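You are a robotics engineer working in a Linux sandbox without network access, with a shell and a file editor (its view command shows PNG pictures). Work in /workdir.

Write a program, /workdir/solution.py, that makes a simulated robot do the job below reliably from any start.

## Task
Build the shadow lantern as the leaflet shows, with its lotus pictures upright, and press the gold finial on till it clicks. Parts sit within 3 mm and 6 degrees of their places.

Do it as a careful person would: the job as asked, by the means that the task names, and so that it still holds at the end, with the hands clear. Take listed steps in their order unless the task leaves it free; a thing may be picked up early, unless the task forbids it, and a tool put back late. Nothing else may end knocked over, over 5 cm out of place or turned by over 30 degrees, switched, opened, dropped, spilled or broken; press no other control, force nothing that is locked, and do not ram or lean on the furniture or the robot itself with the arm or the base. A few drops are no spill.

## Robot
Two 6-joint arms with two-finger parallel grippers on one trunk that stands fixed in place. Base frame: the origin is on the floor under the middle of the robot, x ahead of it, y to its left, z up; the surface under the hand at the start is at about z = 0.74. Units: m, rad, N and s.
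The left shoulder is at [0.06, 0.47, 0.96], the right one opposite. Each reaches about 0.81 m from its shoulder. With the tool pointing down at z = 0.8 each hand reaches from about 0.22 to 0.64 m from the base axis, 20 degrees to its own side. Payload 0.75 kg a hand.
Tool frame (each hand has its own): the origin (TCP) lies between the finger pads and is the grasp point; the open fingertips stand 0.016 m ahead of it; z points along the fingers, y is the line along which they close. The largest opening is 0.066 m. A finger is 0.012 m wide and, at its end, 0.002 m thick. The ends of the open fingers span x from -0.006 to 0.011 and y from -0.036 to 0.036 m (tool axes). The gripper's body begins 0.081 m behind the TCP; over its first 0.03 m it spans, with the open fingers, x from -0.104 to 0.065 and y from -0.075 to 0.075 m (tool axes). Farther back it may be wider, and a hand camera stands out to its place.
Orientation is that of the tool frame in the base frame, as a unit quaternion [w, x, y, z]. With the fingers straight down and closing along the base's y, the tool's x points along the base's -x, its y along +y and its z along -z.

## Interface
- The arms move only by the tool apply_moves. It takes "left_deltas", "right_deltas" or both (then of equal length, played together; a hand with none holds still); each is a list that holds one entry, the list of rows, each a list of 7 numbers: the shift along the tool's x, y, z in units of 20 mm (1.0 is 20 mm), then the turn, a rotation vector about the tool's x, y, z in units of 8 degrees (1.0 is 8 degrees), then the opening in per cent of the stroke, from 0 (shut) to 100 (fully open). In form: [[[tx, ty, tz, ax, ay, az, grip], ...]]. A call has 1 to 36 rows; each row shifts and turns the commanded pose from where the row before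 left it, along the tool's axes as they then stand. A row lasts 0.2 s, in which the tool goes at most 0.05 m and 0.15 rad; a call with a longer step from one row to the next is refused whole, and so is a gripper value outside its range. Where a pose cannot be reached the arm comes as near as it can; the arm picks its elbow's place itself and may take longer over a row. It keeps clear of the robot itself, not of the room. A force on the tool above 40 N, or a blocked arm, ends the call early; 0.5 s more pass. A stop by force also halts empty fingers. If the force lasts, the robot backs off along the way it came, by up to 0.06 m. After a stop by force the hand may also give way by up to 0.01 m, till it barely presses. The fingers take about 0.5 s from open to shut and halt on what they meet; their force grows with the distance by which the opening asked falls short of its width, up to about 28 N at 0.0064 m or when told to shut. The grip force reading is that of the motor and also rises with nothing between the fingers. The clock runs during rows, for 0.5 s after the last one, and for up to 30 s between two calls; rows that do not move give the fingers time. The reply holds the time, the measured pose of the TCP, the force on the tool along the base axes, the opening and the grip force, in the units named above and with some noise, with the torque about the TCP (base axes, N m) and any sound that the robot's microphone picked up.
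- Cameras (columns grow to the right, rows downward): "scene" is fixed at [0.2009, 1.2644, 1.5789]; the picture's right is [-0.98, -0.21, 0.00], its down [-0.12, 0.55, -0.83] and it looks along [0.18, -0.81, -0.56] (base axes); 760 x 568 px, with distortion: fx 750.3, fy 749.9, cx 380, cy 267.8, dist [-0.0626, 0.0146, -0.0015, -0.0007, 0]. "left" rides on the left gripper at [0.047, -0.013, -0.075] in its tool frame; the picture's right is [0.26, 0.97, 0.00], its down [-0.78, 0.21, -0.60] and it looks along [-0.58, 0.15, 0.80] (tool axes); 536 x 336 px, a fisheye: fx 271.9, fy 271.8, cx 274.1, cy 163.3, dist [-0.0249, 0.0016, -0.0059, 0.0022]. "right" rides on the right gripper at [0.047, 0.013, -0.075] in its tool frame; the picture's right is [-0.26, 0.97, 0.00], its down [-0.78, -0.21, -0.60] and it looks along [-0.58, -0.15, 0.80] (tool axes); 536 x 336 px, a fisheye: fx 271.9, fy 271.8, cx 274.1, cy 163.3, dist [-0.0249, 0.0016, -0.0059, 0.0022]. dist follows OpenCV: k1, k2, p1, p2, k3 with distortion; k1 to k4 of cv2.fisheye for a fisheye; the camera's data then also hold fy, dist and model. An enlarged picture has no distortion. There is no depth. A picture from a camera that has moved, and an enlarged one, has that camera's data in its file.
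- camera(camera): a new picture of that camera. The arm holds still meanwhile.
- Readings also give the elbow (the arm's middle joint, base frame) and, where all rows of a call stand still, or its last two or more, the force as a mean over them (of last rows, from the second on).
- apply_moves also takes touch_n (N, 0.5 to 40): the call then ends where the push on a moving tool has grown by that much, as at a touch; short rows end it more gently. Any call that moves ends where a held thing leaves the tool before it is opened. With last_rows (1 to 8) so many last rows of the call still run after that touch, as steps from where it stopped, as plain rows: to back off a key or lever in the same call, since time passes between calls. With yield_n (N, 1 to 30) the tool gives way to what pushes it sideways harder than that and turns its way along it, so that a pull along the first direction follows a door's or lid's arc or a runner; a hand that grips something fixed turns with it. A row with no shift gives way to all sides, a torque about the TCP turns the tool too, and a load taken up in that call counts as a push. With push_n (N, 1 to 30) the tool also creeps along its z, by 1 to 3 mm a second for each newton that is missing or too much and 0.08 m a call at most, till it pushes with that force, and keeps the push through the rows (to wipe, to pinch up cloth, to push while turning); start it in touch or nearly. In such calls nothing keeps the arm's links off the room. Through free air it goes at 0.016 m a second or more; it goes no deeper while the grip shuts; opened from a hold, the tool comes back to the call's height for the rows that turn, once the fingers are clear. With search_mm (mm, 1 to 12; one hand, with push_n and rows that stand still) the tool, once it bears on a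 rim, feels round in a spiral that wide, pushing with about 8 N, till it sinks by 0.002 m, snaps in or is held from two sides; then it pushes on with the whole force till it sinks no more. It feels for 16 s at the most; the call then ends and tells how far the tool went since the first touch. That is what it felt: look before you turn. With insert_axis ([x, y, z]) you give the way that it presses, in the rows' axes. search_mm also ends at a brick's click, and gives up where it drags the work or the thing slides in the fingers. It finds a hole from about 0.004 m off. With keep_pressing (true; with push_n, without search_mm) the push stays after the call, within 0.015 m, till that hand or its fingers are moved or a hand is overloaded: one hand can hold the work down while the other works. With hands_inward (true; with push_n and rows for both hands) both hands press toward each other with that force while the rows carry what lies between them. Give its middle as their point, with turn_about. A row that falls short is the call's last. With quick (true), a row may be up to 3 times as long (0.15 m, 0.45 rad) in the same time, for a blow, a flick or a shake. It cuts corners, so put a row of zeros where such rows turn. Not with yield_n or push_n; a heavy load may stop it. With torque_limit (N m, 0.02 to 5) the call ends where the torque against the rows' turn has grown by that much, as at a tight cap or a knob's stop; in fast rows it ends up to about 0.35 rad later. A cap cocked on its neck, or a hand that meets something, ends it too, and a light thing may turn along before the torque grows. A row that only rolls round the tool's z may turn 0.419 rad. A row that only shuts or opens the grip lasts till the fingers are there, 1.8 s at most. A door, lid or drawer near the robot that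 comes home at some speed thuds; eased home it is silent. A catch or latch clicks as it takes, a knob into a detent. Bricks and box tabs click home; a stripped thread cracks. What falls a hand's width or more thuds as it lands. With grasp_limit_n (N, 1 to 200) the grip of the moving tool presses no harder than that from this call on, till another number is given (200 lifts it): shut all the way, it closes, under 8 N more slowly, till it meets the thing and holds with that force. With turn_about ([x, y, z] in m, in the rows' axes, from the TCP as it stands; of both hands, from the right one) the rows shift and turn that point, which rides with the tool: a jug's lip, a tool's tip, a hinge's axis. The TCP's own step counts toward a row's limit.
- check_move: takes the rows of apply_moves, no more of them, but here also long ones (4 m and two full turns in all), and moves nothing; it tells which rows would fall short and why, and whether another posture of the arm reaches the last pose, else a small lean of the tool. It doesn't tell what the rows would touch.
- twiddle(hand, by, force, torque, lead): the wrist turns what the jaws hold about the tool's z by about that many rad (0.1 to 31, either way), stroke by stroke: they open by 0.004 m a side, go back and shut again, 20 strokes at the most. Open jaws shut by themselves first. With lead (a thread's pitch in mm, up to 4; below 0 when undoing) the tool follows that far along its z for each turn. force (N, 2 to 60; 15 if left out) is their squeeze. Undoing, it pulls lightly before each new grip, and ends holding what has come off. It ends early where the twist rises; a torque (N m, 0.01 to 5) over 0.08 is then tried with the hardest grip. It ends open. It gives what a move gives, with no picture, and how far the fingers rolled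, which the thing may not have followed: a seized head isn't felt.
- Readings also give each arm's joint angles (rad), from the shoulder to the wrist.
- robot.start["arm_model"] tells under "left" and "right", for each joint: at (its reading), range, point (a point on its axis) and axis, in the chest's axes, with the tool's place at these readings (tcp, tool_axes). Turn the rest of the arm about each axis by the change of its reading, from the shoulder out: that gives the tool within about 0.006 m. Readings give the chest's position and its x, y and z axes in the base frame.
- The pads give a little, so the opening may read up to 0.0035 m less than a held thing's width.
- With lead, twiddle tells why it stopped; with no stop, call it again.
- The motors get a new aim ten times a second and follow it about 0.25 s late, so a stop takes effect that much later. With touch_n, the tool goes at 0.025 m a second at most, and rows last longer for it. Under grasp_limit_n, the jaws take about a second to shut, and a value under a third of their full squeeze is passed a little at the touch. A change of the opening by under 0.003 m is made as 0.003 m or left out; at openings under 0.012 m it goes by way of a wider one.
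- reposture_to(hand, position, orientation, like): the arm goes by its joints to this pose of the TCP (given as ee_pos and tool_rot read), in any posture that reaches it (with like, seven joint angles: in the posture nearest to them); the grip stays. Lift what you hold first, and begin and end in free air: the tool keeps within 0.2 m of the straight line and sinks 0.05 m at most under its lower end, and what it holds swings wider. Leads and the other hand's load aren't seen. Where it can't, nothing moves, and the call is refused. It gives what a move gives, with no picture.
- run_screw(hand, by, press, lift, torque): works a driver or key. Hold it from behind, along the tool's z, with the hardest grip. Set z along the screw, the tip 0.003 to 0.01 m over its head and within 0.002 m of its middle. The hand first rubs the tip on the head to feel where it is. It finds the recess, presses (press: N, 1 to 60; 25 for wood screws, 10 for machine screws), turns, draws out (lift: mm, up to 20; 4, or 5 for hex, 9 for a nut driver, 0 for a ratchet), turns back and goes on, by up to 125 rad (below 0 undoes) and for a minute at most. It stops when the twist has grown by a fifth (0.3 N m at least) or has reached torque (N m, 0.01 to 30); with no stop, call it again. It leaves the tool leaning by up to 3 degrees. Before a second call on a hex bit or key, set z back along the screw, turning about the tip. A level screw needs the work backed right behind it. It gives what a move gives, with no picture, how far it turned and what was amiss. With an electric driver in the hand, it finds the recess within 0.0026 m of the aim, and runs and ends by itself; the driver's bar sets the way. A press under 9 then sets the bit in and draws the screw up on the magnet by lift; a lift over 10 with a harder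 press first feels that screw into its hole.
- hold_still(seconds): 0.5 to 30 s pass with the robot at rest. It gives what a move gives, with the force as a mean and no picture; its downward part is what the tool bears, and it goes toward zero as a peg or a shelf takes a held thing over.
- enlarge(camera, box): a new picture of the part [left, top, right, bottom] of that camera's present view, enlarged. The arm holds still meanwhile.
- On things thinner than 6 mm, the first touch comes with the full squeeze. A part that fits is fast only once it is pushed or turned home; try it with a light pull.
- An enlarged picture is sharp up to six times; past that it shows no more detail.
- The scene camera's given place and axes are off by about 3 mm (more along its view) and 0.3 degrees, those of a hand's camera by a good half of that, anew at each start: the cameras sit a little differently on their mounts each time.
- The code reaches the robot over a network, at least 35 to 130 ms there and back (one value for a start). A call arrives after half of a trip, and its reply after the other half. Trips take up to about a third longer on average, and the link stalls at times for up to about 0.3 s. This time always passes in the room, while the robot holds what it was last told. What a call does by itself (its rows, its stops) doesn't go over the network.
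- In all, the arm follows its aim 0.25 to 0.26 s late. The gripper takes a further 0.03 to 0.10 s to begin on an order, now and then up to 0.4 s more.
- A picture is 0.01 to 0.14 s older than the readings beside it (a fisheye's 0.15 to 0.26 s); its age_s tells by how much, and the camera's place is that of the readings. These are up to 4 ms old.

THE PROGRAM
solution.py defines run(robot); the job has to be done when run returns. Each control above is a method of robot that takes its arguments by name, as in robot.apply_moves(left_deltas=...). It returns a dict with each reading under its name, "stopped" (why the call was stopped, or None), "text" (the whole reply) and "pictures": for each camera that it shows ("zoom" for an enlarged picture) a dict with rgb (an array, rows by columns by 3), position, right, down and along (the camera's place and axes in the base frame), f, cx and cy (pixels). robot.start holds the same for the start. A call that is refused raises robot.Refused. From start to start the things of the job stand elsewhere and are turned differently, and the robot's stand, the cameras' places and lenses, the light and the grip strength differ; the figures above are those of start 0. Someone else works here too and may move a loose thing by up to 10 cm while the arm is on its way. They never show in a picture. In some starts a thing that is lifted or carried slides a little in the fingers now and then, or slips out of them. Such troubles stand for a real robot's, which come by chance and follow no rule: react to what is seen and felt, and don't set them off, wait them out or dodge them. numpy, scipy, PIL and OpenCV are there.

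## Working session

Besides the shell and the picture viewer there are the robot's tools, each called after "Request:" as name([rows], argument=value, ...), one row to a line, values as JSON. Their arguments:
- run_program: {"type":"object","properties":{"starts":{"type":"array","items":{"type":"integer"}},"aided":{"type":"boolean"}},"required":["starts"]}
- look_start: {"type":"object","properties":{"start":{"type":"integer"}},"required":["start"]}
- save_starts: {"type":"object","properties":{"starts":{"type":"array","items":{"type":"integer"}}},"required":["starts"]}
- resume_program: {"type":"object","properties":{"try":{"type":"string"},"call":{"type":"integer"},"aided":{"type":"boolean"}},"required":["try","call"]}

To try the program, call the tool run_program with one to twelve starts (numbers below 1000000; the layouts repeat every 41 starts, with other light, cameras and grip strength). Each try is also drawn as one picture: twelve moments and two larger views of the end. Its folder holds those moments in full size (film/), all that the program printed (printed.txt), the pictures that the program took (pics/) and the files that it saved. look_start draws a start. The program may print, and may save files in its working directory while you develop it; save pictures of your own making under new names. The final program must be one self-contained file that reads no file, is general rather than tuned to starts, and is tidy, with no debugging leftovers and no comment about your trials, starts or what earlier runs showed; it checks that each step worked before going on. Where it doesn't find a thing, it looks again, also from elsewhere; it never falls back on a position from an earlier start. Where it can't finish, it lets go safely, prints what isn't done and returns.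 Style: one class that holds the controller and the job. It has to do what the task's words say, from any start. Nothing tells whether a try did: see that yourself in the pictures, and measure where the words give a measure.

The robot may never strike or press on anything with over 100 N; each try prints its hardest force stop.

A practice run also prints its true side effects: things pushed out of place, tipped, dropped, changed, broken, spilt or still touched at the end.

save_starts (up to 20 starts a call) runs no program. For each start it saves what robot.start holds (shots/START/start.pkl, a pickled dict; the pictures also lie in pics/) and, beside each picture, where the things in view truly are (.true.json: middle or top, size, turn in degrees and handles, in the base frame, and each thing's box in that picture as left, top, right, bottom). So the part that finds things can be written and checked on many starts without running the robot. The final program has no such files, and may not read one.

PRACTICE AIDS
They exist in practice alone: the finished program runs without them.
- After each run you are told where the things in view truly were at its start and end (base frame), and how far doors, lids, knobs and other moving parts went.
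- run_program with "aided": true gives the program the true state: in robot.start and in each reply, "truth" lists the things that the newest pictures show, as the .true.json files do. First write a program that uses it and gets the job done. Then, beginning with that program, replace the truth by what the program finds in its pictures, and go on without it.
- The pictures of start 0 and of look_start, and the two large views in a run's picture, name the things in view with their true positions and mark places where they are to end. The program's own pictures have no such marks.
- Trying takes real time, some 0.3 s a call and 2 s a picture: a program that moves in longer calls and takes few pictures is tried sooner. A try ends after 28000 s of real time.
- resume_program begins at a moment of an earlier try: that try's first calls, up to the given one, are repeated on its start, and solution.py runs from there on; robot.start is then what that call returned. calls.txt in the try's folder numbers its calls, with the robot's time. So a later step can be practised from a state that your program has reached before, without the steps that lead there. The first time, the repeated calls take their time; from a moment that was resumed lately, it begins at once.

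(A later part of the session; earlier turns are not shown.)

Request:
run_program(starts=[287,288,290,292,295,298,300,302,305,307,311,315], aided=true)

```text
start 287: the program ran to its end; ended at 891 s after 393 calls; force stops 0; side effects: none; picture: runs/053_start287/film.png
truly, at the start (base frame, m): lantern base middle [0.442, 0.119, 0.799], turned -97.0 degrees; lantern post middle [0.492, 0.477, 0.827], turned -92.0 degrees; lantern post middle [0.489, 0.417, 0.827], turned -92.0 degrees; lantern post middle [0.487, 0.357, 0.827], turned -92.0 degrees; lantern post middle [0.484, 0.297, 0.827], turned -92.0 degrees; lantern roof middle [0.329, 0.502, 0.776], turned -149.0 degrees; lotus panel middle [0.44, -0.057, 0.809], turned -89.0 degrees; lotus panel middle [0.443, -0.189, 0.809], turned -89.0 degrees; lotus panel middle [0.51, -0.055, 0.809], turned -89.0 degrees; lotus panel middle [0.513, -0.187, 0.809], turned -89.0 degrees; battery tea light middle [0.278, 0.11, 0.764], turned 93.0 degrees; battery tea light middle [0.279, -0.158, 0.773], turned -43.0 degrees; shadow drum middle [0.288, -0.009, 0.778], turned 61.0 degrees; lantern finial middle [0.566, 0.513, 0.751], turned 2.0 degrees; lantern panel board middle [0.398, -0.124, 0.753], turned -89.0 degrees; lantern post board middle [0.383, 0.392, 0.753], turned -92.0 degrees
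truly, at the end (base frame, m): lantern base middle [0.442, 0.119, 0.799], turned -97.0 degrees; lantern post middle [0.492, 0.477, 0.827], turned -92.0 degrees; lantern post middle [0.489, 0.417, 0.827], turned -92.0 degrees; lantern post middle [0.487, 0.357, 0.827], turned -92.0 degrees; lantern post middle [0.484, 0.297, 0.827], turned -92.0 degrees; lantern roof middle [0.291, 0.436, 0.773], turned -88.0 degrees; lotus panel middle [0.44, -0.057, 0.809], turned -89.0 degrees; lotus panel middle [0.443, -0.189, 0.809], turned -89.0 degrees; lotus panel middle [0.51, -0.055, 0.809], turned -89.0 degrees; lotus panel middle [0.513, -0.187, 0.809], turned -89.0 degrees; battery tea light middle [0.278, 0.11, 0.764], turned 93.0 degrees; battery tea light middle [0.279, -0.158, 0.773], turned -43.0 degrees; shadow drum middle [0.441, 0.119, 0.834], turned 128.0 degrees; lantern finial middle [0.566, 0.513, 0.751], turned 2.0 degrees; cake box leaflet middle [0.33, -0.701, 0.873], turned 0.0 degrees; lantern post board middle [0.383, 0.392, 0.753], turned -92.0 degrees
Trying again, since the left arm was halted: the drum 1 has slipped out.
Trying again, since the left arm was halted: the drum 1 has slipped out.
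Trying again, since the left arm was halted: the drum 1 has slipped out.
Trying again, since the left arm was halted: the roof 1 has slipped out.
Trying again, since the left arm was halted: the roof 1 has slipped out.
Trying again, since the left arm was halted: the roof 1 has slipped out.
ENOUGH

start 288: the program ran to its end; ended at 889 s after 405 calls; force stops 0; side effects: none; picture: runs/053_start288/film.png
truly, at the start (base frame, m): lantern base middle [0.388, -0.009, 0.799], turned -95.0 degrees; lantern post middle [0.452, 0.328, 0.827], turned -93.0 degrees; lantern post middle [0.448, 0.268, 0.827], turned -93.0 degrees; lantern post middle [0.445, 0.208, 0.827], turned -93.0 degrees; lantern post middle [0.441, 0.149, 0.827], turned -93.0 degrees; lantern roof middle [0.276, 0.365, 0.776], turned 30.0 degrees; lotus panel middle [0.371, -0.235, 0.809], turned -91.0 degrees; lotus panel middle [0.369, -0.367, 0.809], turned -91.0 degrees; lotus panel middle [0.441, -0.236, 0.809], turned -91.0 degrees; lotus panel middle [0.439, -0.368, 0.809], turned -91.0 degrees; battery tea light middle [0.559, -0.34, 0.764], turned 67.0 degrees; battery tea light middle [0.335, -0.172, 0.773], turned 40.0 degrees; shadow drum middle [0.217, -0.223, 0.778], turned 167.0 degrees; lantern finial middle [0.222, -0.003, 0.751], turned -122.0 degrees; lantern panel board middle [0.327, -0.3, 0.753], turned -91.0 degrees; shadow lantern leaflet middle [0.619, 0.007, 0.873], turned -88.0 degrees
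truly, at the end (base frame, m): lantern base middle [0.388, -0.009, 0.799], turned -95.0 degrees; lantern post middle [0.452, 0.328, 0.827], turned -93.0 degrees; lantern post middle [0.448, 0.268, 0.827], turned -93.0 degrees; lantern post middle [0.445, 0.208, 0.827], turned -93.0 degrees; lantern post middle [0.441, 0.149, 0.827], turned -93.0 degrees; lantern roof middle [0.325, 0.269, 0.773], turned -30.0 degrees; lotus panel middle [0.371, -0.235, 0.809], turned -91.0 degrees; lotus panel middle [0.369, -0.367, 0.809], turned -91.0 degrees; lotus panel middle [0.441, -0.236, 0.809], turned -91.0 degrees; lotus panel middle [0.439, -0.368, 0.809], turned -91.0 degrees; battery tea light middle [0.559, -0.34, 0.764], turned 67.0 degrees; battery tea light middle [0.335, -0.172, 0.773], turned 40.0 degrees; shadow drum middle [0.387, -0.008, 0.834], turned 57.0 degrees; lantern finial middle [0.222, -0.003, 0.751], turned -122.0 degrees; lantern panel board middle [0.327, -0.3, 0.753], turned -91.0 degrees
Trying again, since the right arm was halted: the drum 1 has slipped out.
Trying again, since the right arm was halted: the drum 1 has slipped out.
Trying again, since the right arm was halted: the drum 1 has slipped out.
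Trying again, since the left arm was halted: the roof 1 has slipped out.
Trying again, since the right arm was halted: the roof 1 has slipped out.
Trying again, since the left arm was halted: the roof 1 has slipped out.
ENOUGH

start 290: the program ran to its end; ended at 1126 s after 492 calls; force stops 0; side effects: none; picture: runs/053_start290/film.png
truly, at the start (base frame, m): lantern base middle [0.397, 0.012, 0.799], turned -63.0 degrees; lantern post middle [0.45, 0.372, 0.827], turned -92.0 degrees; lantern post middle [0.448, 0.312, 0.827], turned -92.0 degrees; lantern post middle [0.446, 0.252, 0.827], turned -92.0 degrees; lantern post middle [0.444, 0.192, 0.827], turned -92.0 degrees; lantern roof middle [0.296, 0.409, 0.776], turned -92.0 degrees; lotus panel middle [0.394, -0.206, 0.809], turned -91.0 degrees; lotus panel middle [0.391, -0.338, 0.809], turned -91.0 degrees; lotus panel middle [0.464, -0.208, 0.809], turned -91.0 degrees; lotus panel middle [0.461, -0.34, 0.809], turned -91.0 degrees; battery tea light middle [0.284, -0.397, 0.773], turned 139.0 degrees; battery tea light middle [0.227, -0.004, 0.764], turned -51.0 degrees; shadow drum middle [0.523, -0.325, 0.773], turned 1.0 degrees; lantern finial middle [0.403, 0.22, 0.761], turned 45.0 degrees; lantern panel board middle [0.349, -0.271, 0.753], turned -91.0 degrees; lantern post board middle [0.342, 0.286, 0.753], turned -92.0 degrees
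truly, at the end (base frame, m): lantern base middle [0.323, 0.038, 0.799], turned -64.0 degrees; lantern post middle [0.446, 0.252, 0.827], turned -92.0 degrees; lantern post middle [0.444, 0.192, 0.827], turned -92.0 degrees; lantern roof middle [0.282, -0.179, 0.773], turned 61.0 degrees; lotus panel middle [0.394, -0.206, 0.809], turned -91.0 degrees; lotus panel middle [0.391, -0.338, 0.809], turned -91.0 degrees; lotus panel middle [0.464, -0.208, 0.809], turned -91.0 degrees; lotus panel middle [0.459, -0.34, 0.809], turned -91.0 degrees; battery tea light middle [0.284, -0.397, 0.773], turned 139.0 degrees; battery tea light middle [0.227, -0.004, 0.764], turned -51.0 degrees; shadow drum middle [0.324, 0.039, 0.834], turned 115.0 degrees; lantern finial middle [0.403, 0.22, 0.761], turned 45.0 degrees; lantern post board middle [0.342, 0.286, 0.753], turned -92.0 degrees
Trying again, since the right arm was halted: the drum 1 has slipped out.
Trying again, since the right arm was halted: the drum 1 has slipped out.
GAVE UP list index out of range
Trying again, since the right arm was halted: the drum 1 has slipped out.
Trying again, since the left arm was halted: the roof 1 has slipped out.
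Trying again, since the left arm was halted: the roof 1 has slipped out.
Trying again, since the right arm was halted: the roof 1 has slipped out.
ENOUGH

start 292: the program ran to its end; ended at 1467 s after 638 calls; force stops 0; side effects: none; picture: runs/053_start292/film.png
truly, at the start (base frame, m): lantern base middle [0.385, 0.119, 0.799], turned -73.0 degrees; lantern post middle [0.426, 0.501, 0.827], turned -90.0 degrees; lantern post middle [0.426, 0.441, 0.827], turned -90.0 degrees; lantern post middle [0.427, 0.381, 0.827], turned -90.0 degrees; lantern post middle [0.427, 0.321, 0.827], turned -90.0 degrees; lantern roof middle [0.286, 0.474, 0.776], turned -61.0 degrees; lotus panel middle [0.393, -0.074, 0.809], turned -90.0 degrees; lotus panel middle [0.393, -0.206, 0.809], turned -90.0 degrees; lotus panel middle [0.463, -0.074, 0.809], turned -90.0 degrees; lotus panel middle [0.463, -0.206, 0.809], turned -90.0 degrees; battery tea light middle [0.208, 0.058, 0.764], turned -8.0 degrees; battery tea light middle [0.251, -0.257, 0.773], turned 45.0 degrees; shadow drum middle [0.335, -0.331, 0.768], turned 61.0 degrees; lantern finial middle [0.228, 0.222, 0.751], turned 95.0 degrees; lantern panel board middle [0.35, -0.14, 0.753], turned -90.0 degrees; lantern post board middle [0.321, 0.411, 0.753], turned -90.0 degrees
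truly, at the end (base frame, m): 
Trying again, since the right arm was halted: the drum 1 has slipped out.
Trying again, since there is no way to bring the drum 1 to its place.
Trying again, since there is no way to bring the drum 1 to its place.
Trying again, since there is no way to bring the drum 1 to its place.
Trying again, since there is no way to bring the drum 1 to its place.
Trying again, since there is no way to bring the drum 1 to its place.
Trying again, since there is no way to bring the drum 1 to its place.
Trying again, since there is no way to bring the drum 1 to its place.
Trying again, since there is no way to bring the drum 1 to its place.
Trying again, since there is no way to bring the drum 1 to its place.
Trying again, since there is no way to bring the drum 1 to its place.
Trying again, since there is no way to bring the drum 1 to its place.
GAVE UP the drum 1 could not be put in its place
Trying again, since the left arm was halted: the roof 1 has slipped out.
Trying again, since there is no way to bring the roof 1 to its place.
Trying again, since there is no way to bring the roof 1 to its place.
Trying again, since there is no way to bring the roof 1 to its place.
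Trying again, since there is no way to bring the roof 1 to its place.
Trying again, since there is no way to bring the roof 1 to its place.
Trying again, since there is no way to bring the roof 1 to its place.
Trying again, since there is no way to bring the roof 1 to its place.
Trying again, since there is no way to bring the roof 1 to its place.
Trying again, since the left hand missed the roof 1.
Trying again, since there is no way to bring the roof 1 to its place.
Trying again, since there is no way to bring the roof 1 to its place.
GAVE UP the roof 1 could not be put in its place

start 295: the program ran to its end; ended at 1597 s after 743 calls; force stops 0; side effects: none; picture: runs/053_start295/film.png
truly, at the start (base frame, m): lantern base middle [0.452, 0.006, 0.799], turned -102.0 degrees; lantern post middle [0.475, 0.427, 0.827], turned -91.0 degrees; lantern post middle [0.474, 0.367, 0.827], turned -91.0 degrees; lantern post middle [0.473, 0.307, 0.827], turned -91.0 degrees; lantern post middle [0.472, 0.247, 0.827], turned -91.0 degrees; lantern roof middle [0.324, 0.483, 0.775], turned -40.0 degrees; lotus panel middle [0.443, -0.174, 0.809], turned -90.0 degrees; lotus panel middle [0.443, -0.306, 0.809], turned -90.0 degrees; lotus panel middle [0.513, -0.174, 0.809], turned -90.0 degrees; lotus panel middle [0.513, -0.306, 0.809], turned -90.0 degrees; battery tea light middle [0.595, -0.307, 0.764], turned 83.0 degrees; battery tea light middle [0.354, -0.402, 0.764], turned 4.0 degrees; shadow drum middle [0.288, -0.099, 0.776], turned -133.0 degrees; lantern finial middle [0.361, 0.132, 0.751], turned -110.0 degrees; lantern panel board middle [0.4, -0.24, 0.753], turned -90.0 degrees; lantern post board middle [0.369,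 0.338, 0.753], turned -91.0 degrees
truly, at the end (base frame, m): lantern base middle [0.452, 0.006, 0.799], turned -102.0 degrees; lantern post middle [0.475, 0.427, 0.827], turned -91.0 degrees; lantern post middle [0.474, 0.367, 0.827], turned -91.0 degrees; lantern post middle [0.473, 0.307, 0.827], turned -91.0 degrees; lantern post middle [0.472, 0.247, 0.827], turned -91.0 degrees; lantern roof middle [0.327, 0.173, 0.765], turned 123.0 degrees; lotus panel middle [0.443, -0.174, 0.809], turned -90.0 degrees; lotus panel middle [0.443, -0.306, 0.809], turned -90.0 degrees; lotus panel middle [0.513, -0.174, 0.809], turned -90.0 degrees; lotus panel middle [0.513, -0.306, 0.809], turned -90.0 degrees; battery tea light middle [0.595, -0.307, 0.764], turned 83.0 degrees; battery tea light middle [0.354, -0.402, 0.764], turned 4.0 degrees; shadow drum middle [0.453, 0.006, 0.834], turned -109.0 degrees; lantern finial middle [0.361, 0.132, 0.751], turned -110.0 degrees; lantern post board middle [0.369, 0.338, 0.753], turned -91.0 degrees
Trying again, since the right arm was halted: the drum 1 has slipped out.
Trying again, since the right arm was halted: the drum 1 has slipped out.
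Trying again, since the left arm was halted: the drum 1 has slipped out.
Trying again, since the left arm was halted: the roof 1 has slipped out.
Trying again, since the left arm was halted: the roof 1 has slipped out.
Trying again, since the right arm was halted: the roof 1 has slipped out.
Trying again, since there is no way to bring the roof 1 to its place.
Trying again, since there is no way to bring the roof 1 to its place.
Trying again, since there is no way to bring the roof 1 to its place.
Trying again, since there is no way to bring the roof 1 to its place.
Trying again, since there is no way to bring the roof 1 to its place.
Trying again, since there is no way to bring the roof 1 to its place.
Trying again, since there is no way to bring the roof 1 to its place.
Trying again, since there is no way to bring the roof 1 to its place.
GAVE UP the roof 1 could not be put in its place
Trying again, since the left hand missed the roof 1.
Trying again, since the left hand missed the roof 1.
Trying again, since there is no way to bring the roof 1 to its place.
Trying again, since there is no way to bring the roof 1 to its place.
Trying again, since there is no way to bring the roof 1 to its place.
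Trying again, since there is no way to bring the roof 1 to its place.
Trying again, since there is no way to bring the roof 1 to its place.
Trying again, since there is no way to bring the roof 1 to its place.
Trying again, since there is no way to bring the roof 1 to its place.
Trying again, since there is no way to bring the roof 1 to its place.
Trying again, since the left hand missed the roof 1.
Trying again, since there is no way to bring the roof 1 to its place.
GAVE UP the roof 1 could not be put in its place

start 298: the program ran to its end; ended at 946 s after 423 calls; force stops 0; side effects: none; picture: runs/053_start298/film.png
truly, at the start (base frame, m): lantern base middle [0.437, -0.001, 0.799], turned -93.0 degrees; lantern post middle [0.491, 0.393, 0.827], turned -89.0 degrees; lantern post middle [0.492, 0.333, 0.827], turned -89.0 degrees; lantern post middle [0.494, 0.273, 0.827], turned -89.0 degrees; lantern post middle [0.495, 0.213, 0.827], turned -89.0 degrees; lantern roof middle [0.369, 0.426, 0.776], turned -16.0 degrees; lotus panel middle [0.442, -0.19, 0.809], turned -94.0 degrees; lotus panel middle [0.432, -0.322, 0.809], turned -94.0 degrees; lotus panel middle [0.512, -0.196, 0.809], turned -94.0 degrees; lotus panel middle [0.502, -0.327, 0.809], turned -94.0 degrees; battery tea light middle [0.332, -0.416, 0.755], turned -7.0 degrees; battery tea light middle [0.244, -0.066, 0.755], turned 14.0 degrees; shadow drum middle [0.372, -0.156, 0.778], turned 95.0 degrees; lantern finial middle [0.253, 0.131, 0.751], turned -20.0 degrees; lantern panel board middle [0.394, -0.253, 0.753], turned -94.0 degrees; lantern post board middle [0.388, 0.301, 0.753], turned -89.0 degrees
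truly, at the end (base frame, m): lantern base middle [0.513, 0.008, 0.799], turned -93.0 degrees; lantern post middle [0.492, 0.333, 0.827], turned -89.0 degrees; lantern post middle [0.494, 0.273, 0.827], turned -89.0 degrees; lantern post middle [0.495, 0.213, 0.827], turned -89.0 degrees; lantern roof middle [0.297, 0.131, 0.782], turned -126.0 degrees; lotus panel middle [0.442, -0.19, 0.809], turned -94.0 degrees; lotus panel middle [0.432, -0.322, 0.809], turned -94.0 degrees; lotus panel middle [0.512, -0.196, 0.809], turned -94.0 degrees; lotus panel middle [0.502, -0.327, 0.809], turned -94.0 degrees; battery tea light middle [0.332, -0.416, 0.755], turned -7.0 degrees; battery tea light middle [0.244, -0.066, 0.755], turned 14.0 degrees; shadow drum middle [0.513, 0.008, 0.834], turned -125.0 degrees; lantern finial middle [0.253, 0.131, 0.751], turned -20.0 degrees; lantern post board middle [0.388, 0.301, 0.753], turned -89.0 degrees
Trying again, since the right arm was halted: the drum 1 has slipped out.
Trying again, since the right arm was halted: the drum 1 has slipped out.
Trying again, since the right arm was halted: the drum 1 has slipped out.
Trying again, since the left arm was halted: the roof 1 has slipped out.
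Trying again, since the left arm was halted: the roof 1 has slipped out.
Trying again, since the left arm has no free way.
Trying again, since the right arm was halted: the roof 1 has slipped out.
ENOUGH

start 300: the program ran to its end; ended at 1406 s after 625 calls; force stops 0; side effects: den drum on the floor; picture: runs/053_start300/film.png
truly, at the start (base frame, m): lantern base middle [0.493, 0.073, 0.799], turned -99.0 degrees; lantern post middle [0.524, 0.445, 0.827], turned -87.0 degrees; lantern post middle [0.526, 0.385, 0.827], turned -87.0 degrees; lantern post middle [0.529, 0.325, 0.827], turned -87.0 degrees; lantern post middle [0.532, 0.265, 0.827], turned -87.0 degrees; lantern roof middle [0.416, 0.444, 0.776], turned -83.0 degrees; lotus panel middle [0.485, -0.107, 0.809], turned -86.0 degrees; lotus panel middle [0.494, -0.239, 0.809], turned -86.0 degrees; lotus panel middle [0.555, -0.103, 0.809], turned -86.0 degrees; lotus panel middle [0.564, -0.234, 0.809], turned -86.0 degrees; battery tea light middle [0.321, -0.024, 0.755], turned -175.0 degrees; battery tea light middle [0.316, -0.335, 0.764], turned 165.0 degrees; shadow drum middle [0.308, 0.05, 0.768], turned 90.0 degrees; lantern finial middle [0.305, 0.231, 0.761], turned 136.0 degrees; lantern panel board middle [0.447, -0.176, 0.753], turned -86.0 degrees; lantern post board middle [0.423, 0.35, 0.753], turned -87.0 degrees
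truly, at the end (base frame, m): lantern base middle [0.493, 0.073, 0.799], turned -99.0 degrees; lantern post middle [0.524, 0.445, 0.827], turned -87.0 degrees; lantern post middle [0.526, 0.385, 0.827], turned -87.0 degrees; lantern post middle [0.529, 0.325, 0.827], turned -87.0 degrees; lantern post middle [0.532, 0.265, 0.827], turned -87.0 degrees; lantern roof middle [0.378, 0.47, 0.776], turned 98.0 degrees; lotus panel middle [0.485, -0.107, 0.809], turned -86.0 degrees; lotus panel middle [0.494, -0.239, 0.809], turned -86.0 degrees; lotus panel middle [0.555, -0.103, 0.809], turned -86.0 degrees; lotus panel middle [0.564, -0.234, 0.809], turned -86.0 degrees; battery tea light middle [0.321, -0.024, 0.755], turned -175.0 degrees; battery tea light middle [0.316, -0.335, 0.764], turned 165.0 degrees; shadow drum middle [0.878, -0.78, 0.029], turned 4.0 degrees; lantern finial middle [0.305, 0.231, 0.761], turned 136.0 degrees; lantern post board middle [0.423, 0.35, 0.753], turned -87.0 degrees; cake box leaflet middle [0.38, -0.751, 0.873], turned 0.0 degrees
Trying again, since the left arm was halted: the drum 1 has slipped out.
Trying again, since there is no way to bring the drum 1 to its place.
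GAVE UP list index out of range
Trying again, since the left arm was halted: the roof 1 has slipped out.
Trying again, since the left arm was halted: the roof 1 has slipped out.
Trying again, since the right arm was halted: the roof 1 has slipped out.
Trying again, since the left arm was halted: the roof 1 has slipped out.
ENOUGH

start 302: the program ran to its end; ended at 1318 s after 570 calls; force stops 0; side effects: den drum on the floor; picture: runs/053_start302/film.png
truly, at the start (base frame, m): lantern base middle [0.5, 0.085, 0.799], turned -72.0 degrees; lantern post middle [0.557, 0.429, 0.827], turned -96.0 degrees; lantern post middle [0.551, 0.369, 0.827], turned -96.0 degrees; lantern post middle [0.546, 0.309, 0.827], turned -96.0 degrees; lantern post middle [0.54, 0.25, 0.827], turned -96.0 degrees; lantern roof middle [0.441, 0.435, 0.776], turned 7.0 degrees; lotus panel middle [0.473, -0.139, 0.809], turned -87.0 degrees; lotus panel middle [0.481, -0.271, 0.809], turned -87.0 degrees; lotus panel middle [0.543, -0.135, 0.809], turned -87.0 degrees; lotus panel middle [0.551, -0.266, 0.809], turned -87.0 degrees; battery tea light middle [0.627, -0.201, 0.755], turned -90.0 degrees; battery tea light middle [0.346, -0.385, 0.755], turned 9.0 degrees; shadow drum middle [0.38, -0.169, 0.778], turned -69.0 degrees; lantern finial middle [0.32, 0.131, 0.751], turned -109.0 degrees; lantern panel board middle [0.434, -0.207, 0.753], turned -87.0 degrees; lantern post board middle [0.444, 0.35, 0.753], turned -96.0 degrees
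truly, at the end (base frame, m): lantern base middle [0.5, 0.085, 0.799], turned -72.0 degrees; lantern post middle [0.568, 0.429, 0.827], turned -96.0 degrees; lantern post middle [0.645, 0.401, 0.76], turned -66.0 degrees; lantern post middle [0.555, 0.303, 0.828], turned -96.0 degrees; lantern post middle [0.549, 0.25, 0.827], turned -96.0 degrees; lantern roof middle [0.494, 0.375, 0.793], turned 112.0 degrees; lotus panel middle [0.473, -0.139, 0.809], turned -87.0 degrees; lotus panel middle [0.481, -0.271, 0.809], turned -87.0 degrees; lotus panel middle [0.543, -0.135, 0.809], turned -87.0 degrees; lotus panel middle [0.551, -0.266, 0.809], turned -87.0 degrees; battery tea light middle [0.627, -0.201, 0.755], turned -90.0 degrees; battery tea light middle [0.346, -0.385, 0.755], turned 9.0 degrees; lantern finial middle [0.32, 0.131, 0.751], turned -109.0 degrees; cake box leaflet middle [0.38, -0.751, 0.873], turned 0.0 degrees
Trying again, since the right arm was halted: the drum 1 has slipped out.
GAVE UP not everything was found on the table
Trying again, since the left arm was halted: the roof 1 has slipped out.
Trying again, since the left arm was halted: the roof 1 has slipped out.
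Trying again, since the left arm was halted: the roof 1 has slipped out.
ENOUGH

start 305: the program ran to its end; ended at 1682 s after 720 calls; force stops 0; side effects: none; picture: runs/053_start305/film.png
truly, at the start (base frame, m): lantern base middle [0.453, 0.118, 0.799], turned -74.0 degrees; lantern post middle [0.547, 0.499, 0.827], turned -89.0 degrees; lantern post middle [0.547, 0.439, 0.827], turned -89.0 degrees; lantern post middle [0.548, 0.379, 0.827], turned -89.0 degrees; lantern post middle [0.549, 0.319, 0.827], turned -89.0 degrees; lantern roof middle [0.401, 0.392, 0.776], turned 170.0 degrees; lotus panel middle [0.466, -0.092, 0.809], turned -86.0 degrees; lotus panel middle [0.475, -0.223, 0.809], turned -86.0 degrees; lotus panel middle [0.536, -0.087, 0.809], turned -86.0 degrees; lotus panel middle [0.544, -0.219, 0.809], turned -86.0 degrees; battery tea light middle [0.32, 0.023, 0.764], turned -112.0 degrees; battery tea light middle [0.628, -0.113, 0.764], turned -4.0 degrees; shadow drum middle [0.352, -0.24, 0.778], turned 91.0 degrees; lantern finial middle [0.495, 0.556, 0.751], turned 148.0 degrees; lantern panel board middle [0.427, -0.16, 0.753], turned -86.0 degrees; lantern post board middle [0.443, 0.407, 0.753], turned -89.0 degrees
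truly, at the end (base frame, m): lantern base middle [0.453, 0.117, 0.799], turned -74.0 degrees; lantern post middle [0.547, 0.499, 0.827], turned -89.0 degrees; lantern post middle [0.547, 0.439, 0.827], turned -89.0 degrees; lantern post middle [0.548, 0.379, 0.827], turned -89.0 degrees; lantern post middle [0.549, 0.319, 0.827], turned -89.0 degrees; lantern roof middle [0.416, 0.394, 0.773], turned 1.0 degrees; lotus panel middle [0.468, -0.092, 0.809], turned -86.0 degrees; lotus panel middle [0.479, -0.224, 0.809], turned -86.0 degrees; lotus panel middle [0.536, -0.087, 0.809], turned -86.0 degrees; lotus panel middle [0.544, -0.219, 0.809], turned -86.0 degrees; battery tea light middle [0.32, 0.023, 0.764], turned -112.0 degrees; battery tea light middle [0.628, -0.113, 0.764], turned -4.0 degrees; shadow drum middle [0.437, -0.197, 0.779], turned 8.0 degrees; lantern finial middle [0.495, 0.556, 0.751], turned 148.0 degrees; cake box leaflet middle [0.38, -0.701, 0.873], turned 0.0 degrees; lantern post board middle [0.443, 0.407, 0.753], turned -89.0 degrees
Trying again, since the right arm was halted: the drum 1 has slipped out.
Trying again, since the right arm was halted: the drum 1 has slipped out.
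Trying again, since the right arm was halted: the drum 1 has slipped out.
Trying again, since there is no way to bring the drum 1 to its place.
Trying again, since there is no way to bring the drum 1 to its place.
Trying again, since there is no way to bring the drum 1 to its place.
Trying again, since there is no way to bring the drum 1 to its place.
Trying again, since there is no way to bring the drum 1 to its place.
Trying again, since there is no way to bring the drum 1 to its place.
Trying again, since there is no way to bring the drum 1 to its place.
Trying again, since there is no way to bring the drum 1 to its place.
Trying again, since there is no way to bring the drum 1 to its place.
GAVE UP the drum 1 could not be put in its place
Trying again, since there is no way to bring the drum 1 to its place.
Trying again, since there is no way to bring the drum 1 to its place.
Trying again, since there is no way to bring the drum 1 to its place.
Trying again, since there is no way to bring the drum 1 to its place.
Trying again, since there is no way to bring the drum 1 to its place.
Trying again, since there is no way to bring the drum 1 to its place.
Trying again, since there is no way to bring the drum 1 to its place.
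Trying again, since there is no way to bring the drum 1 to its place.
Trying again, since there is no way to bring the drum 1 to its place.
Trying again, since there is no way to bring the drum 1 to its place.
Trying again, since there is no way to bring the drum 1 to its place.
Trying again, since there is no way to bring the drum 1 to its place.
GAVE UP the drum 1 could not be put in its place
Trying again, since the left arm was halted: the roof 1 has slipped out.
Trying again, since the left arm was halted: the roof 1 has slipped out.
Trying again, since the left arm was halted: the roof 1 has slipped out.
ENOUGH

start 307: the program ran to its end; ended at 1069 s after 481 calls; force stops 0; side effects: none; picture: runs/053_start307/film.png
truly, at the start (base frame, m): lantern base middle [0.349, 0.033, 0.799], turned -85.0 degrees; lantern post middle [0.438, 0.368, 0.827], turned -91.0 degrees; lantern post middle [0.437, 0.308, 0.827], turned -91.0 degrees; lantern post middle [0.437, 0.248, 0.827], turned -91.0 degrees; lantern post middle [0.436, 0.188, 0.827], turned -91.0 degrees; lantern roof middle [0.266, 0.428, 0.775], turned 176.0 degrees; lotus panel middle [0.381, -0.193, 0.809], turned -89.0 degrees; lotus panel middle [0.384, -0.325, 0.809], turned -89.0 degrees; lotus panel middle [0.451, -0.192, 0.809], turned -89.0 degrees; lotus panel middle [0.454, -0.324, 0.809], turned -89.0 degrees; battery tea light middle [0.429, -0.108, 0.764], turned -120.0 degrees; battery tea light middle [0.33, -0.179, 0.773], turned 92.0 degrees; shadow drum middle [0.228, -0.315, 0.778], turned -177.0 degrees; lantern finial middle [0.224, 0.094, 0.751], turned 108.0 degrees; lantern panel board middle [0.339, -0.26, 0.753], turned -89.0 degrees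; lantern post board middle [0.332, 0.279, 0.753], turned -91.0 degrees
truly, at the end (base frame, m): lantern base middle [0.416, 0.011, 0.799], turned -86.0 degrees; lantern post middle [0.438, 0.368, 0.827], turned -91.0 degrees; lantern post middle [0.438, 0.308, 0.827], turned -91.0 degrees; lantern post middle [0.437, 0.248, 0.827], turned -91.0 degrees; lantern post middle [0.436, 0.188, 0.827], turned -91.0 degrees; lantern roof middle [0.279, 0.211, 0.773], turned -80.0 degrees; lotus panel middle [0.381, -0.193, 0.809], turned -89.0 degrees; lotus panel middle [0.384, -0.325, 0.809], turned -89.0 degrees; lotus panel middle [0.451, -0.192, 0.809], turned -89.0 degrees; lotus panel middle [0.454, -0.324, 0.809], turned -89.0 degrees; battery tea light middle [0.429, -0.108, 0.764], turned -120.0 degrees; battery tea light middle [0.33, -0.179, 0.773], turned 92.0 degrees; shadow drum middle [0.202, -0.246, 0.778], turned 0.0 degrees; lantern finial middle [0.224, 0.094, 0.751], turned 108.0 degrees; lantern post board middle [0.332, 0.279, 0.753], turned -91.0 degrees
Trying again, since the right arm was halted: the drum 1 has slipped out.
Trying again, since the right arm was halted: it has not followed its command.
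Trying again, since the right arm was halted: it has not followed its command.
Trying again, since there is no way to bring the drum 1 to its place.
Trying again, since there is no way to bring the drum 1 to its place.
Trying again, since there is no way to bring the drum 1 to its place.
Trying again, since there is no way to bring the drum 1 to its place.
Trying again, since there is no way to bring the drum 1 to its place.
Trying again, since there is no way to bring the drum 1 to its place.
Trying again, since there is no way to bring the drum 1 to its place.
Trying again, since there is no way to bring the drum 1 to its place.
Trying again, since there is no way to bring the drum 1 to its place.
GAVE UP the drum 1 could not be put in its place
Trying again, since the left arm was halted: the roof 1 has slipped out.
Trying again, since there is no way to bring the roof 1 to its place.
Trying again, since there is no way to bring the roof 1 to its place.
Trying again, since there is no way to bring the roof 1 to its place.
Trying again, since there is no way to bring the roof 1 to its place.
Trying again, since there is no way to bring the roof 1 to its place.
Trying again, since there is no way to bring the roof 1 to its place.
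Trying again, since there is no way to bring the roof 1 to its place.
Trying again, since there is no way to bring the roof 1 to its place.
Trying again, since there is no way to bring the roof 1 to its place.
Trying again, since there is no way to bring the roof 1 to its place.
Trying again, since the left hand missed the roof 1.
GAVE UP the roof 1 could not be put in its place

start 311: the program ran to its end; ended at 1986 s after 888 calls; force stops 0; side effects: den drum on the floor; picture: runs/053_start311/film.png
truly, at the start (base frame, m): lantern base middle [0.479, 0.061, 0.799], turned -88.0 degrees; lantern post middle [0.548, 0.366, 0.827], turned -87.0 degrees; lantern post middle [0.552, 0.306, 0.827], turned -87.0 degrees; lantern post middle [0.555, 0.246, 0.827], turned -87.0 degrees; lantern roof middle [0.377, 0.445, 0.776], turned 33.0 degrees; lotus panel middle [0.497, -0.214, 0.809], turned -91.0 degrees; lotus panel middle [0.496, -0.346, 0.809], turned -91.0 degrees; lotus panel middle [0.567, -0.214, 0.809], turned -91.0 degrees; lotus panel middle [0.566, -0.346, 0.809], turned -91.0 degrees; battery tea light middle [0.314, -0.243, 0.773], turned 171.0 degrees; battery tea light middle [0.404, -0.387, 0.773], turned -180.0 degrees; shadow drum middle [0.326, -0.322, 0.778], turned 51.0 degrees; lantern finial middle [0.369, 0.087, 0.751], turned -40.0 degrees; lantern panel board middle [0.453, -0.279, 0.753], turned -91.0 degrees
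truly, at the end (base frame, m): lantern base middle [0.479, 0.061, 0.799], turned -88.0 degrees; lantern post middle [0.545, 0.426, 0.827], turned -87.0 degrees; lantern post middle [0.548, 0.366, 0.827], turned -86.0 degrees; lantern post middle [0.66, 0.329, 0.748], turned -3.0 degrees; lantern post middle [0.556, 0.246, 0.827], turned -86.0 degrees; lantern roof middle [0.413, 0.426, 0.773], turned 58.0 degrees; lotus panel middle [0.497, -0.214, 0.809], turned -91.0 degrees; lotus panel middle [0.496, -0.346, 0.809], turned -91.0 degrees; lotus panel middle [0.567, -0.214, 0.809], turned -91.0 degrees; lotus panel middle [0.566, -0.346, 0.809], turned -91.0 degrees; battery tea light middle [0.314, -0.243, 0.773], turned 171.0 degrees; battery tea light middle [0.404, -0.387, 0.773], turned -180.0 degrees; lantern finial middle [0.37, 0.087, 0.751], turned -40.0 degrees
Trying again, since the right arm was halted: the drum 1 has slipped out.
Trying again, since the left arm was halted: the drum 1 has slipped out.
GAVE UP not everything was found on the table
GAVE UP not everything was found on the table
Trying again, since the left arm was halted: the roof 1 has slipped out.
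Trying again, since the left arm was halted: the roof 1 has slipped out.
Trying again, since the left arm was halted: the roof 1 has slipped out.
ENOUGH

start 315: the program ran to its end; ended at 1341 s after 612 calls; force stops 0; side effects: none; picture: runs/053_start315/film.png
truly, at the start (base frame, m): lantern base middle [0.475, 0.042, 0.799], turned -82.0 degrees; lantern post middle [0.552, 0.371, 0.827], turned -97.0 degrees; lantern post middle [0.545, 0.312, 0.827], turned -97.0 degrees; lantern post middle [0.537, 0.252, 0.827], turned -97.0 degrees; lantern post middle [0.53, 0.193, 0.827], turned -97.0 degrees; lantern roof middle [0.428, 0.43, 0.776], turned 145.0 degrees; lotus panel middle [0.493, -0.174, 0.809], turned -90.0 degrees; lotus panel middle [0.493, -0.306, 0.809], turned -90.0 degrees; lotus panel middle [0.563, -0.174, 0.809], turned -90.0 degrees; lotus panel middle [0.563, -0.306, 0.809], turned -90.0 degrees; battery tea light middle [0.487, -0.394, 0.764], turned -79.0 degrees; battery tea light middle [0.335, -0.332, 0.773], turned -26.0 degrees; shadow drum middle [0.436, -0.309, 0.778], turned -154.0 degrees; lantern finial middle [0.32, -0.073, 0.751], turned 96.0 degrees; lantern panel board middle [0.45, -0.24, 0.753], turned -90.0 degrees; lantern post board middle [0.437, 0.295, 0.753], turned -97.0 degrees
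truly, at the end (base frame, m): lantern base middle [0.475, 0.042, 0.799], turned -82.0 degrees; lantern post middle [0.552, 0.371, 0.827], turned -97.0 degrees; lantern post middle [0.545, 0.312, 0.827], turned -97.0 degrees; lantern post middle [0.537, 0.252, 0.827], turned -97.0 degrees; lantern post middle [0.53, 0.192, 0.827], turned -97.0 degrees; lantern roof middle [0.376, 0.315, 0.773], turned 28.0 degrees; lotus panel middle [0.493, -0.174, 0.809], turned -90.0 degrees; lotus panel middle [0.493, -0.306, 0.809], turned -90.0 degrees; lotus panel middle [0.563, -0.174, 0.809], turned -90.0 degrees; lotus panel middle [0.563, -0.306, 0.809], turned -90.0 degrees; battery tea light middle [0.487, -0.394, 0.764], turned -79.0 degrees; battery tea light middle [0.335, -0.332, 0.773], turned -26.0 degrees; shadow drum middle [0.475, 0.042, 0.834], turned -167.0 degrees; lantern finial middle [0.32, -0.073, 0.751], turned 96.0 degrees
Trying again, since the right arm was halted: the drum 1 has slipped out.
Trying again, since the right arm was halted: the drum 1 has slipped out.
Trying again, since the right arm was halted: the drum 1 has slipped out.
Trying again, since the left arm was halted: the roof 1 has slipped out.
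Trying again, since the left hand missed the roof 1.
Trying again, since the left hand missed the roof 1.
Trying again, since the left hand missed the roof 1.
Trying again, since the left hand missed the roof 1.
Trying again, since the right arm was halted: the roof 1 has slipped out.
Trying again, since the left hand missed the roof 1.
Trying again, since the left arm was halted: the roof 1 has slipped out.
ENOUGH
```

```bash
cd /workdir; cp backup/052/solution.py solution.py; for s in 287 288 290 292 295 298; do echo "== $s"; grep -E "DROP|examine|  plan |TURNED|PRINT|READY|> search|> put_aside|> hand_over" runs/053_start$s/log.txt | sed -n '/DROP/,$p' | sed -E 's/^ *[0-9]+ //; s/ +/ /g; s/ cpu.*//; s/list[0-9]+ //; s/-> rec //; s/tool z.*//; s/Trying again, since//' | cut -c1-130 | awk '{k=$2 $3 $4 $5 $6; gsub(/[0-9.]/,"",k)} !(k==p2||k==p1){print} {p2=p1;p1=k}' | grep -v "slipped out\|> search" ; done
```

```text
== 287
#116 DROP drum 1 [291.9 -11.8 855.8] tilt 117
#140 examine drum 1 -> True [291.2 -12.9 749.9] ax[-0.1 -0.1] mine-true [ 3.1 -1. -0.1] tilt 0
#140 plan drum 1 drum cost 0.1 left drum 
#151 READY drum 1 2
#151 DROP drum 1 [293.5 -11.1 853.4] tilt 140
#175 examine drum 1 -> True [293. -12.1 750.4] ax[-0.1 -0.1] mine-true [ 2.9 -1.1 0.4] tilt 0
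#175 plan drum 1 drum cost 0.1 left drum 
#187 READY drum 1 1
#187 DROP drum 1 [294.3 -11.3 853.6] tilt 149
#212 examine drum 1 -> True [317.2 13.4 747.9] ax[-0.3 14.9] mine-true [ 3. -1.3 0.9] tilt 15
#212 plan drum 1 drum cost 0.2 left drum 
#224 READY drum 1 0
#255 examine roof 1 -> True [332.6 501.3 749.9] ax[ 0. -0.1] mine-true [ 3.6 -0.7 0.4] tilt 0
#255 plan roof 1 roof cost 0.4 left roof 
#267 READY roof 1 3
#268 DROP roof 1 [336.3 493.3 893.5] tilt 93
#291 examine roof 1 -> True [357.8 466.3 749.9] ax[ 0. -0.] mine-true [ 3.8 -0.7 0.4] tilt 0
#291 plan roof 1 roof cost 0.1 left roof 
#303 READY roof 1 2
#304 DROP roof 1 [277.7 467.3 895.2] tilt 94
#327 examine roof 1 -> True [257.1 543.5 748.2] ax[0.2 6.3] mine-true [ 3.2 -0.6 -0.4] tilt 6
#327 plan roof 1 roof cost 0.7 left roof 
#342 READY roof 1 1
#343 DROP roof 1 [328.2 433.3 875.7] tilt 89
#366 examine roof 1 -> True [346.4 408.1 749.9] ax[ 0.1 -0.1] mine-true [ 3.4 -0.9 0.4] tilt 0
#366 plan roof 1 roof cost 0.1 left roof 
#378 READY roof 1 0
#378 PRINT ENOUGH
#380 > put_aside left
== 288
#110 DROP drum 1 [ 219.5 -224.7 854.3] tilt 131
#133 examine drum 1 -> True [ 219.9 -224.3 750.5] ax[-0. -0.1] mine-true [ 0.9 -2.4 0.5] tilt 0
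#133 plan drum 1 drum cost 0.4 right drum 
#145 READY drum 1 2
#145 DROP drum 1 [ 220.8 -224. 855.2] tilt 123
#168 examine drum 1 -> True [ 222.3 -227.2 750.7] ax[ 0.1 -0. ] mine-true [ 0.4 -2.2 0.7] tilt 0
#168 plan drum 1 drum cost 0.4 right drum 
#178 READY drum 1 1
#178 DROP drum 1 [ 224.5 -228.1 857. ] tilt 117
#201 examine drum 1 -> True [ 226. -227.6 750.8] ax[ 0.1 -0.3] mine-true [ 1. -1.8 0.8] tilt 0
#201 plan drum 1 drum cost 0.5 right drum 
#212 READY drum 1 0
#247 examine roof 1 -> True [277.2 363.3 750.5] ax[-0.1 -0. ] mine-true [ 1.2 -1.7 1. ] tilt 0
#247 plan roof 1 roof cost 0.6 left roof 
#259 READY roof 1 3
#260 DROP roof 1 [322.6 216.3 856.8] tilt 92
#285 examine roof 1 -> True [320.1 250.7 795. ] ax[ 4. 30.4] DOWN mine-true [ 0.9 -2.2 -0.4] tilt 147
#285 plan roof 1 roof cost 6.4 left hand 
#297 > hand_over left rec
#313 READY roof 1 2
#314 DROP roof 1 [287.6 276.6 882.2] tilt 93
#339 examine roof 1 -> True [287.6 312.1 750.3] ax[ 0. -0.] mine-true [ 0.6 -1.9 0.8] tilt 0
#339 plan roof 1 roof cost 0.5 left roof 
#351 READY roof 1 1
#353 DROP roof 1 [317.5 158.2 873.2] tilt 99
#378 examine roof 1 -> True [317.4 127.3 759.8] ax[-0.9 7.6] mine-true [ 1. -2.2 0.1] tilt 8
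#378 plan roof 1 roof cost 0.6 left roof 
#390 READY roof 1 0
#390 PRINT ENOUGH
#392 > put_aside left
== 290
#118 DROP drum 1 [ 528. -319.2 858.5] tilt 102
#143 examine drum 1 -> True [ 517.1 -323.5 746.6] ax[13.7 -0.3] mine-true [ 6.8 6.4 -0.2] tilt 14
#143 plan drum 1 drum cost 1.3 right drum 
#154 READY drum 1 2
#155 DROP drum 1 [ 564.7 -262.7 890.6] tilt 115
#176 ! examine IndexError list index out of range
#176 PRINT GAVE UP list index out of range
#186 examine drum 1 -> False [ 734. -168. 740.] ax[0. 0.] mine-true [182. 60. -1.] tilt 90
#226 TURNED drum 1
#226 examine drum 1 -> True [ 553.1 -194.3 768.8] ax[ 9.9 -56.4] mine-true [ 6. 6.1 -0.2] tilt 90
#226 plan drum 1 drum cost 1.8 right drum 
#237 READY drum 1 1
#238 DROP drum 1 [ 582.8 -355.2 862.2] tilt 132
#263 TURNED drum 1
#263 examine drum 1 -> True [ 584. -378.5 795.3] ax[-0. 0.1] DOWN mine-true [ 6. 6.5 -0.7] tilt 180
#263 plan drum 1 drum cost 4.9 right stand 
#291 examine drum 1 -> True [ 291.1 -234.2 777.6] ax[ 29.5 -49.1] mine-true [ 5.5 3.8 -0.3] tilt 90
#302 READY drum 1 0
#337 examine roof 1 -> True [296.5 413.2 749.7] ax[0.1 0.1] mine-true [0.5 4.3 0.2] tilt 0
#337 plan roof 1 roof cost 0.4 left roof 
#351 READY roof 1 3
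#352 DROP roof 1 [316.1 452.8 888.5] tilt 113
#375 examine roof 1 -> True [313.1 414.5 750. ] ax[-0.1 0.1] mine-true [0. 4.5 0.5] tilt 0
#375 plan roof 1 roof cost 0.3 left roof 
#386 READY roof 1 2
#387 DROP roof 1 [300.5 364.8 855.8] tilt 98
#410 examine roof 1 -> True [299.9 356.1 794.6] ax[ -2.4 -30.4] DOWN mine-true [ 0.8 4. -0.8] tilt 147
#410 plan roof 1 roof cost 6.5 left hand 
#421 > hand_over left rec
#436 READY roof 1 1
#436 DROP roof 1 [ 299.8 -103. 961.6] tilt 90
#462 examine roof 1 -> True [ 300.4 -106.7 761.8] ax[ 3.3 -6.6] mine-true [5. 4.3 0.1] tilt 7
#462 plan roof 1 roof cost 0.4 left roof 
#475 READY roof 1 0
#475 PRINT ENOUGH
#477 > put_aside left
== 292
#111 DROP drum 1 [ 344.3 -327.8 885.3] tilt 107
#136 examine drum 1 -> False [ 234. -476. 740.] ax[0. 0.] mine-true [-107. -152. -120.] tilt 107
#286 examine drum 1 -> True [595.3 339. 757.4] ax[ 0.3 -57.3] mine-true [ 254.5 635. -130.4] tilt 107
#286 PRINT  there is no way to bring the drum 1 to its place.
#318 examine drum 1 -> False [595.3 346.3 755.8] ax[ 0.4 -57.3] mine-true [ 254.5 642.3 -132. ] tilt 107
#332 examine drum 1 -> True [684.1 331.9 758.9] ax[57.3 0.6] mine-true [ 371.1 656.2 -128.8] tilt 107
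#332 PRINT  there is no way to bring the drum 1 to its place.
#459 PRINT GAVE UP the drum 1 could not be put in its place
#463 examine roof 1 -> True [299. 472.8 750.3] ax[-0.2 -0. ] mine-true [12.9 -1.2 0.8] tilt 0
#463 plan roof 1 roof cost 0.5 left roof 
#476 READY roof 1 3
#477 DROP roof 1 [329.6 312. 895.6] tilt 90
#500 examine roof 1 -> True [290.2 311.8 794.8] ax[-27.6 -13.8] DOWN mine-true [ -8.5 -168.6 -3.6] tilt 0
#500 PRINT  there is no way to bring the roof 1 to its place.
#597 TURNED roof 1
#597 examine roof 1 -> True [287.3 310.1 789.8] ax[27.6 13.7] mine-true [ 14.1 -157.5 36.1] tilt 0
#597 plan roof 1 roof cost 0.4 left roof 
#608 PRINT  the left hand missed the roof 1.
#621 TURNED roof 1
#621 examine roof 1 -> True [290.1 311.6 794.9] ax[-27.6 -13.7] DOWN mine-true [ -8.6 -168.7 -3.5] tilt 0
#621 PRINT  there is no way to bring the roof 1 to its place.
#633 PRINT GAVE UP the roof 1 could not be put in its place
== 295
#113 DROP drum 1 [ 288.1 -148.6 875.9] tilt 108
#138 TURNED drum 1
#138 examine drum 1 -> True [ 210.1 -203.8 796.7] ax[-0.1 0.1] DOWN mine-true [-6. 0.3 0.7] tilt 180
#138 plan drum 1 drum cost 3.8 right stand 
#168 examine drum 1 -> True [ 312.5 -205.2 779.1] ax[-28.7 49.6] mine-true [-5.5 1.1 0.1] tilt 90
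#178 READY drum 1 2
#180 DROP drum 1 [ 325.4 -140.3 878.8] tilt 104
#205 examine drum 1 -> False [ 386. -152. 750.] ax[0. 0.] mine-true [-24. -40. 0.] tilt 88
#209 examine drum 1 -> True [414.3 -84.8 777. ] ax[-21.2 -53.2] mine-true [-6. 1.3 0.2] tilt 88
#209 plan drum 1 drum cost 9.0 left stand 
#242 examine drum 1 -> True [340.6 287.6 778.6] ax[ -0. -57.3] mine-true [-6.4 -0.4 -0.3] tilt 90
#253 READY drum 1 1
#255 DROP drum 1 [276.7 -30.3 876.5] tilt 101
#279 examine drum 1 -> True [ 279.4 -101. 747.9] ax[-0.1 15.3] mine-true [-5.6 0.5 -0.2] tilt 15
#279 plan drum 1 drum cost 0.4 right drum 
#289 READY drum 1 0
#320 examine roof 1 -> True [316.9 481.4 748.8] ax[-0. 4.9] mine-true [-7.1 0.6 0.2] tilt 5
#320 plan roof 1 roof cost 0.8 left roof 
#332 READY roof 1 3
#333 DROP roof 1 [340.2 557.8 857.2] tilt 91
#356 examine roof 1 -> True [346.3 530.7 746. ] ax[0.1 3.9] mine-true [-6.6 0.4 0.4] tilt 4
#356 plan roof 1 roof cost 0.7 left roof 
#367 READY roof 1 2
#368 DROP roof 1 [334.4 464.9 877.6] tilt 104
#391 examine roof 1 -> True [340.7 493.3 787.6] ax[-5.1 24.6] DOWN mine-true [-6.6 0.7 -1.2] tilt 154
#391 plan roof 1 roof cost 6.9 left hand 
#402 > hand_over left rec
#417 READY roof 1 1
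#418 DROP roof 1 [366.4 198. 895.7] tilt 95
#446 examine roof 1 -> False [326. 180. 750.] ax[0. 0.] mine-true [-1. 7. 11.5] tilt 154
#484 examine roof 1 -> True [331.9 176.4 786.9] ax[-24.6 -6.2] DOWN mine-true [-6.5 0.5 -1.8] tilt 154
#484 PRINT  there is no way to bring the roof 1 to its place.
#569 PRINT GAVE UP the roof 1 could not be put in its place
#573 TURNED roof 1
#573 examine roof 1 -> True [329.4 175.7 782.1] ax[24.5 6.2] mine-true [13.7 5.6 40.9] tilt 154
#573 plan roof 1 roof cost 0.6 left roof 
#583 PRINT  the left hand missed the roof 1.
#596 examine roof 1 -> True [329.4 175.4 781.9] ax[24.5 6.3] mine-true [13.8 5.3 40.7] tilt 154
#596 plan roof 1 roof cost 1.0 left roof 
#606 PRINT  the left hand missed the roof 1.
#619 TURNED roof 1
#619 examine roof 1 -> True [331.7 176.2 787.3] ax[-24.5 -6.3] DOWN mine-true [-6.7 0.3 -1.5] tilt 154
#619 PRINT  there is no way to bring the roof 1 to its place.
#715 TURNED roof 1
#715 examine roof 1 -> True [329.3 175.7 782.1] ax[24.5 6.3] mine-true [13.6 5.6 40.9] tilt 154
#715 plan roof 1 roof cost 1.6 left roof 
#725 PRINT  the left hand missed the roof 1.
#738 TURNED roof 1
#738 examine roof 1 -> True [331.4 176.4 787.4] ax[-24.6 -6.3] DOWN mine-true [-7. 0.5 -1.3] tilt 154
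#738 PRINT  there is no way to bring the roof 1 to its place.
#738 PRINT GAVE UP the roof 1 could not be put in its place
== 298
#112 DROP drum 1 [ 373.1 -157.4 854.8] tilt 119
#135 examine drum 1 -> True [ 373.3 -157.6 750.3] ax[-0.2 0.1] mine-true [ 1.2 -0.6 0.3] tilt 0
#135 plan drum 1 drum cost 0.6 right drum 
#147 READY drum 1 2
#148 DROP drum 1 [ 336.3 -100.2 885.3] tilt 106
#173 examine drum 1 -> False [310. -24. 740.] ax[0. 0.] mine-true [-25. -34. -1.] tilt 90
#178 examine drum 1 -> True [348. 35.2 769.1] ax[-25.1 -51.5] mine-true [0.7 0. 0.1] tilt 90
#178 plan drum 1 drum cost 0.9 right drum 
#189 READY drum 1 1
#190 DROP drum 1 [ 348.6 -194.1 864.2] tilt 110
#215 examine drum 1 -> False [ 486. -288. 750.] ax[0. 0.] mine-true [ 136. -118. -1.] tilt 90
#219 examine drum 1 -> True [ 354.5 -141.6 779.3] ax[ -7. -56.9] mine-true [1. 0.6 0.2] tilt 90
#219 plan drum 1 drum cost 1.3 right drum 
#231 READY drum 1 0
#262 examine roof 1 -> True [369.2 425.6 749.1] ax[-0.1 -0. ] mine-true [ 0.2 -0.4 -0.4] tilt 0
#262 plan roof 1 roof cost 0.8 left roof 
#274 READY roof 1 3
#276 DROP roof 1 [347.7 442.6 871.7] tilt 102
#299 examine roof 1 -> True [364.7 411.9 749.4] ax[-0.2 -0.1] mine-true [ 0.6 -0.2 -0.1] tilt 0
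#299 plan roof 1 roof cost 0.7 left roof 
#310 READY roof 1 2
#311 DROP roof 1 [354.1 421.8 860.2] tilt 109
#334 examine roof 1 -> True [364.6 392.5 793.6] ax[29.8 8. ] DOWN mine-true [ 0.3 0.2 -1.7] tilt 147
#334 plan roof 1 roof cost 7.3 left hand 
#345 > hand_over left rec
#345 PRINT  the left arm has no free way.
#354 plan roof 1 roof cost 2.0 left hand 
#354 > hand_over left rec
#370 READY roof 1 1
#371 DROP roof 1 [356.8 159.7 866.1] tilt 88
#395 examine roof 1 -> True [390.6 137.8 758.6] ax[-5.9 3.9] mine-true [ 0.9 -0.4 -0.1] tilt 7
#395 plan roof 1 roof cost 1.1 left roof 
#408 READY roof 1 0
#408 PRINT ENOUGH
#410 > put_aside left
```

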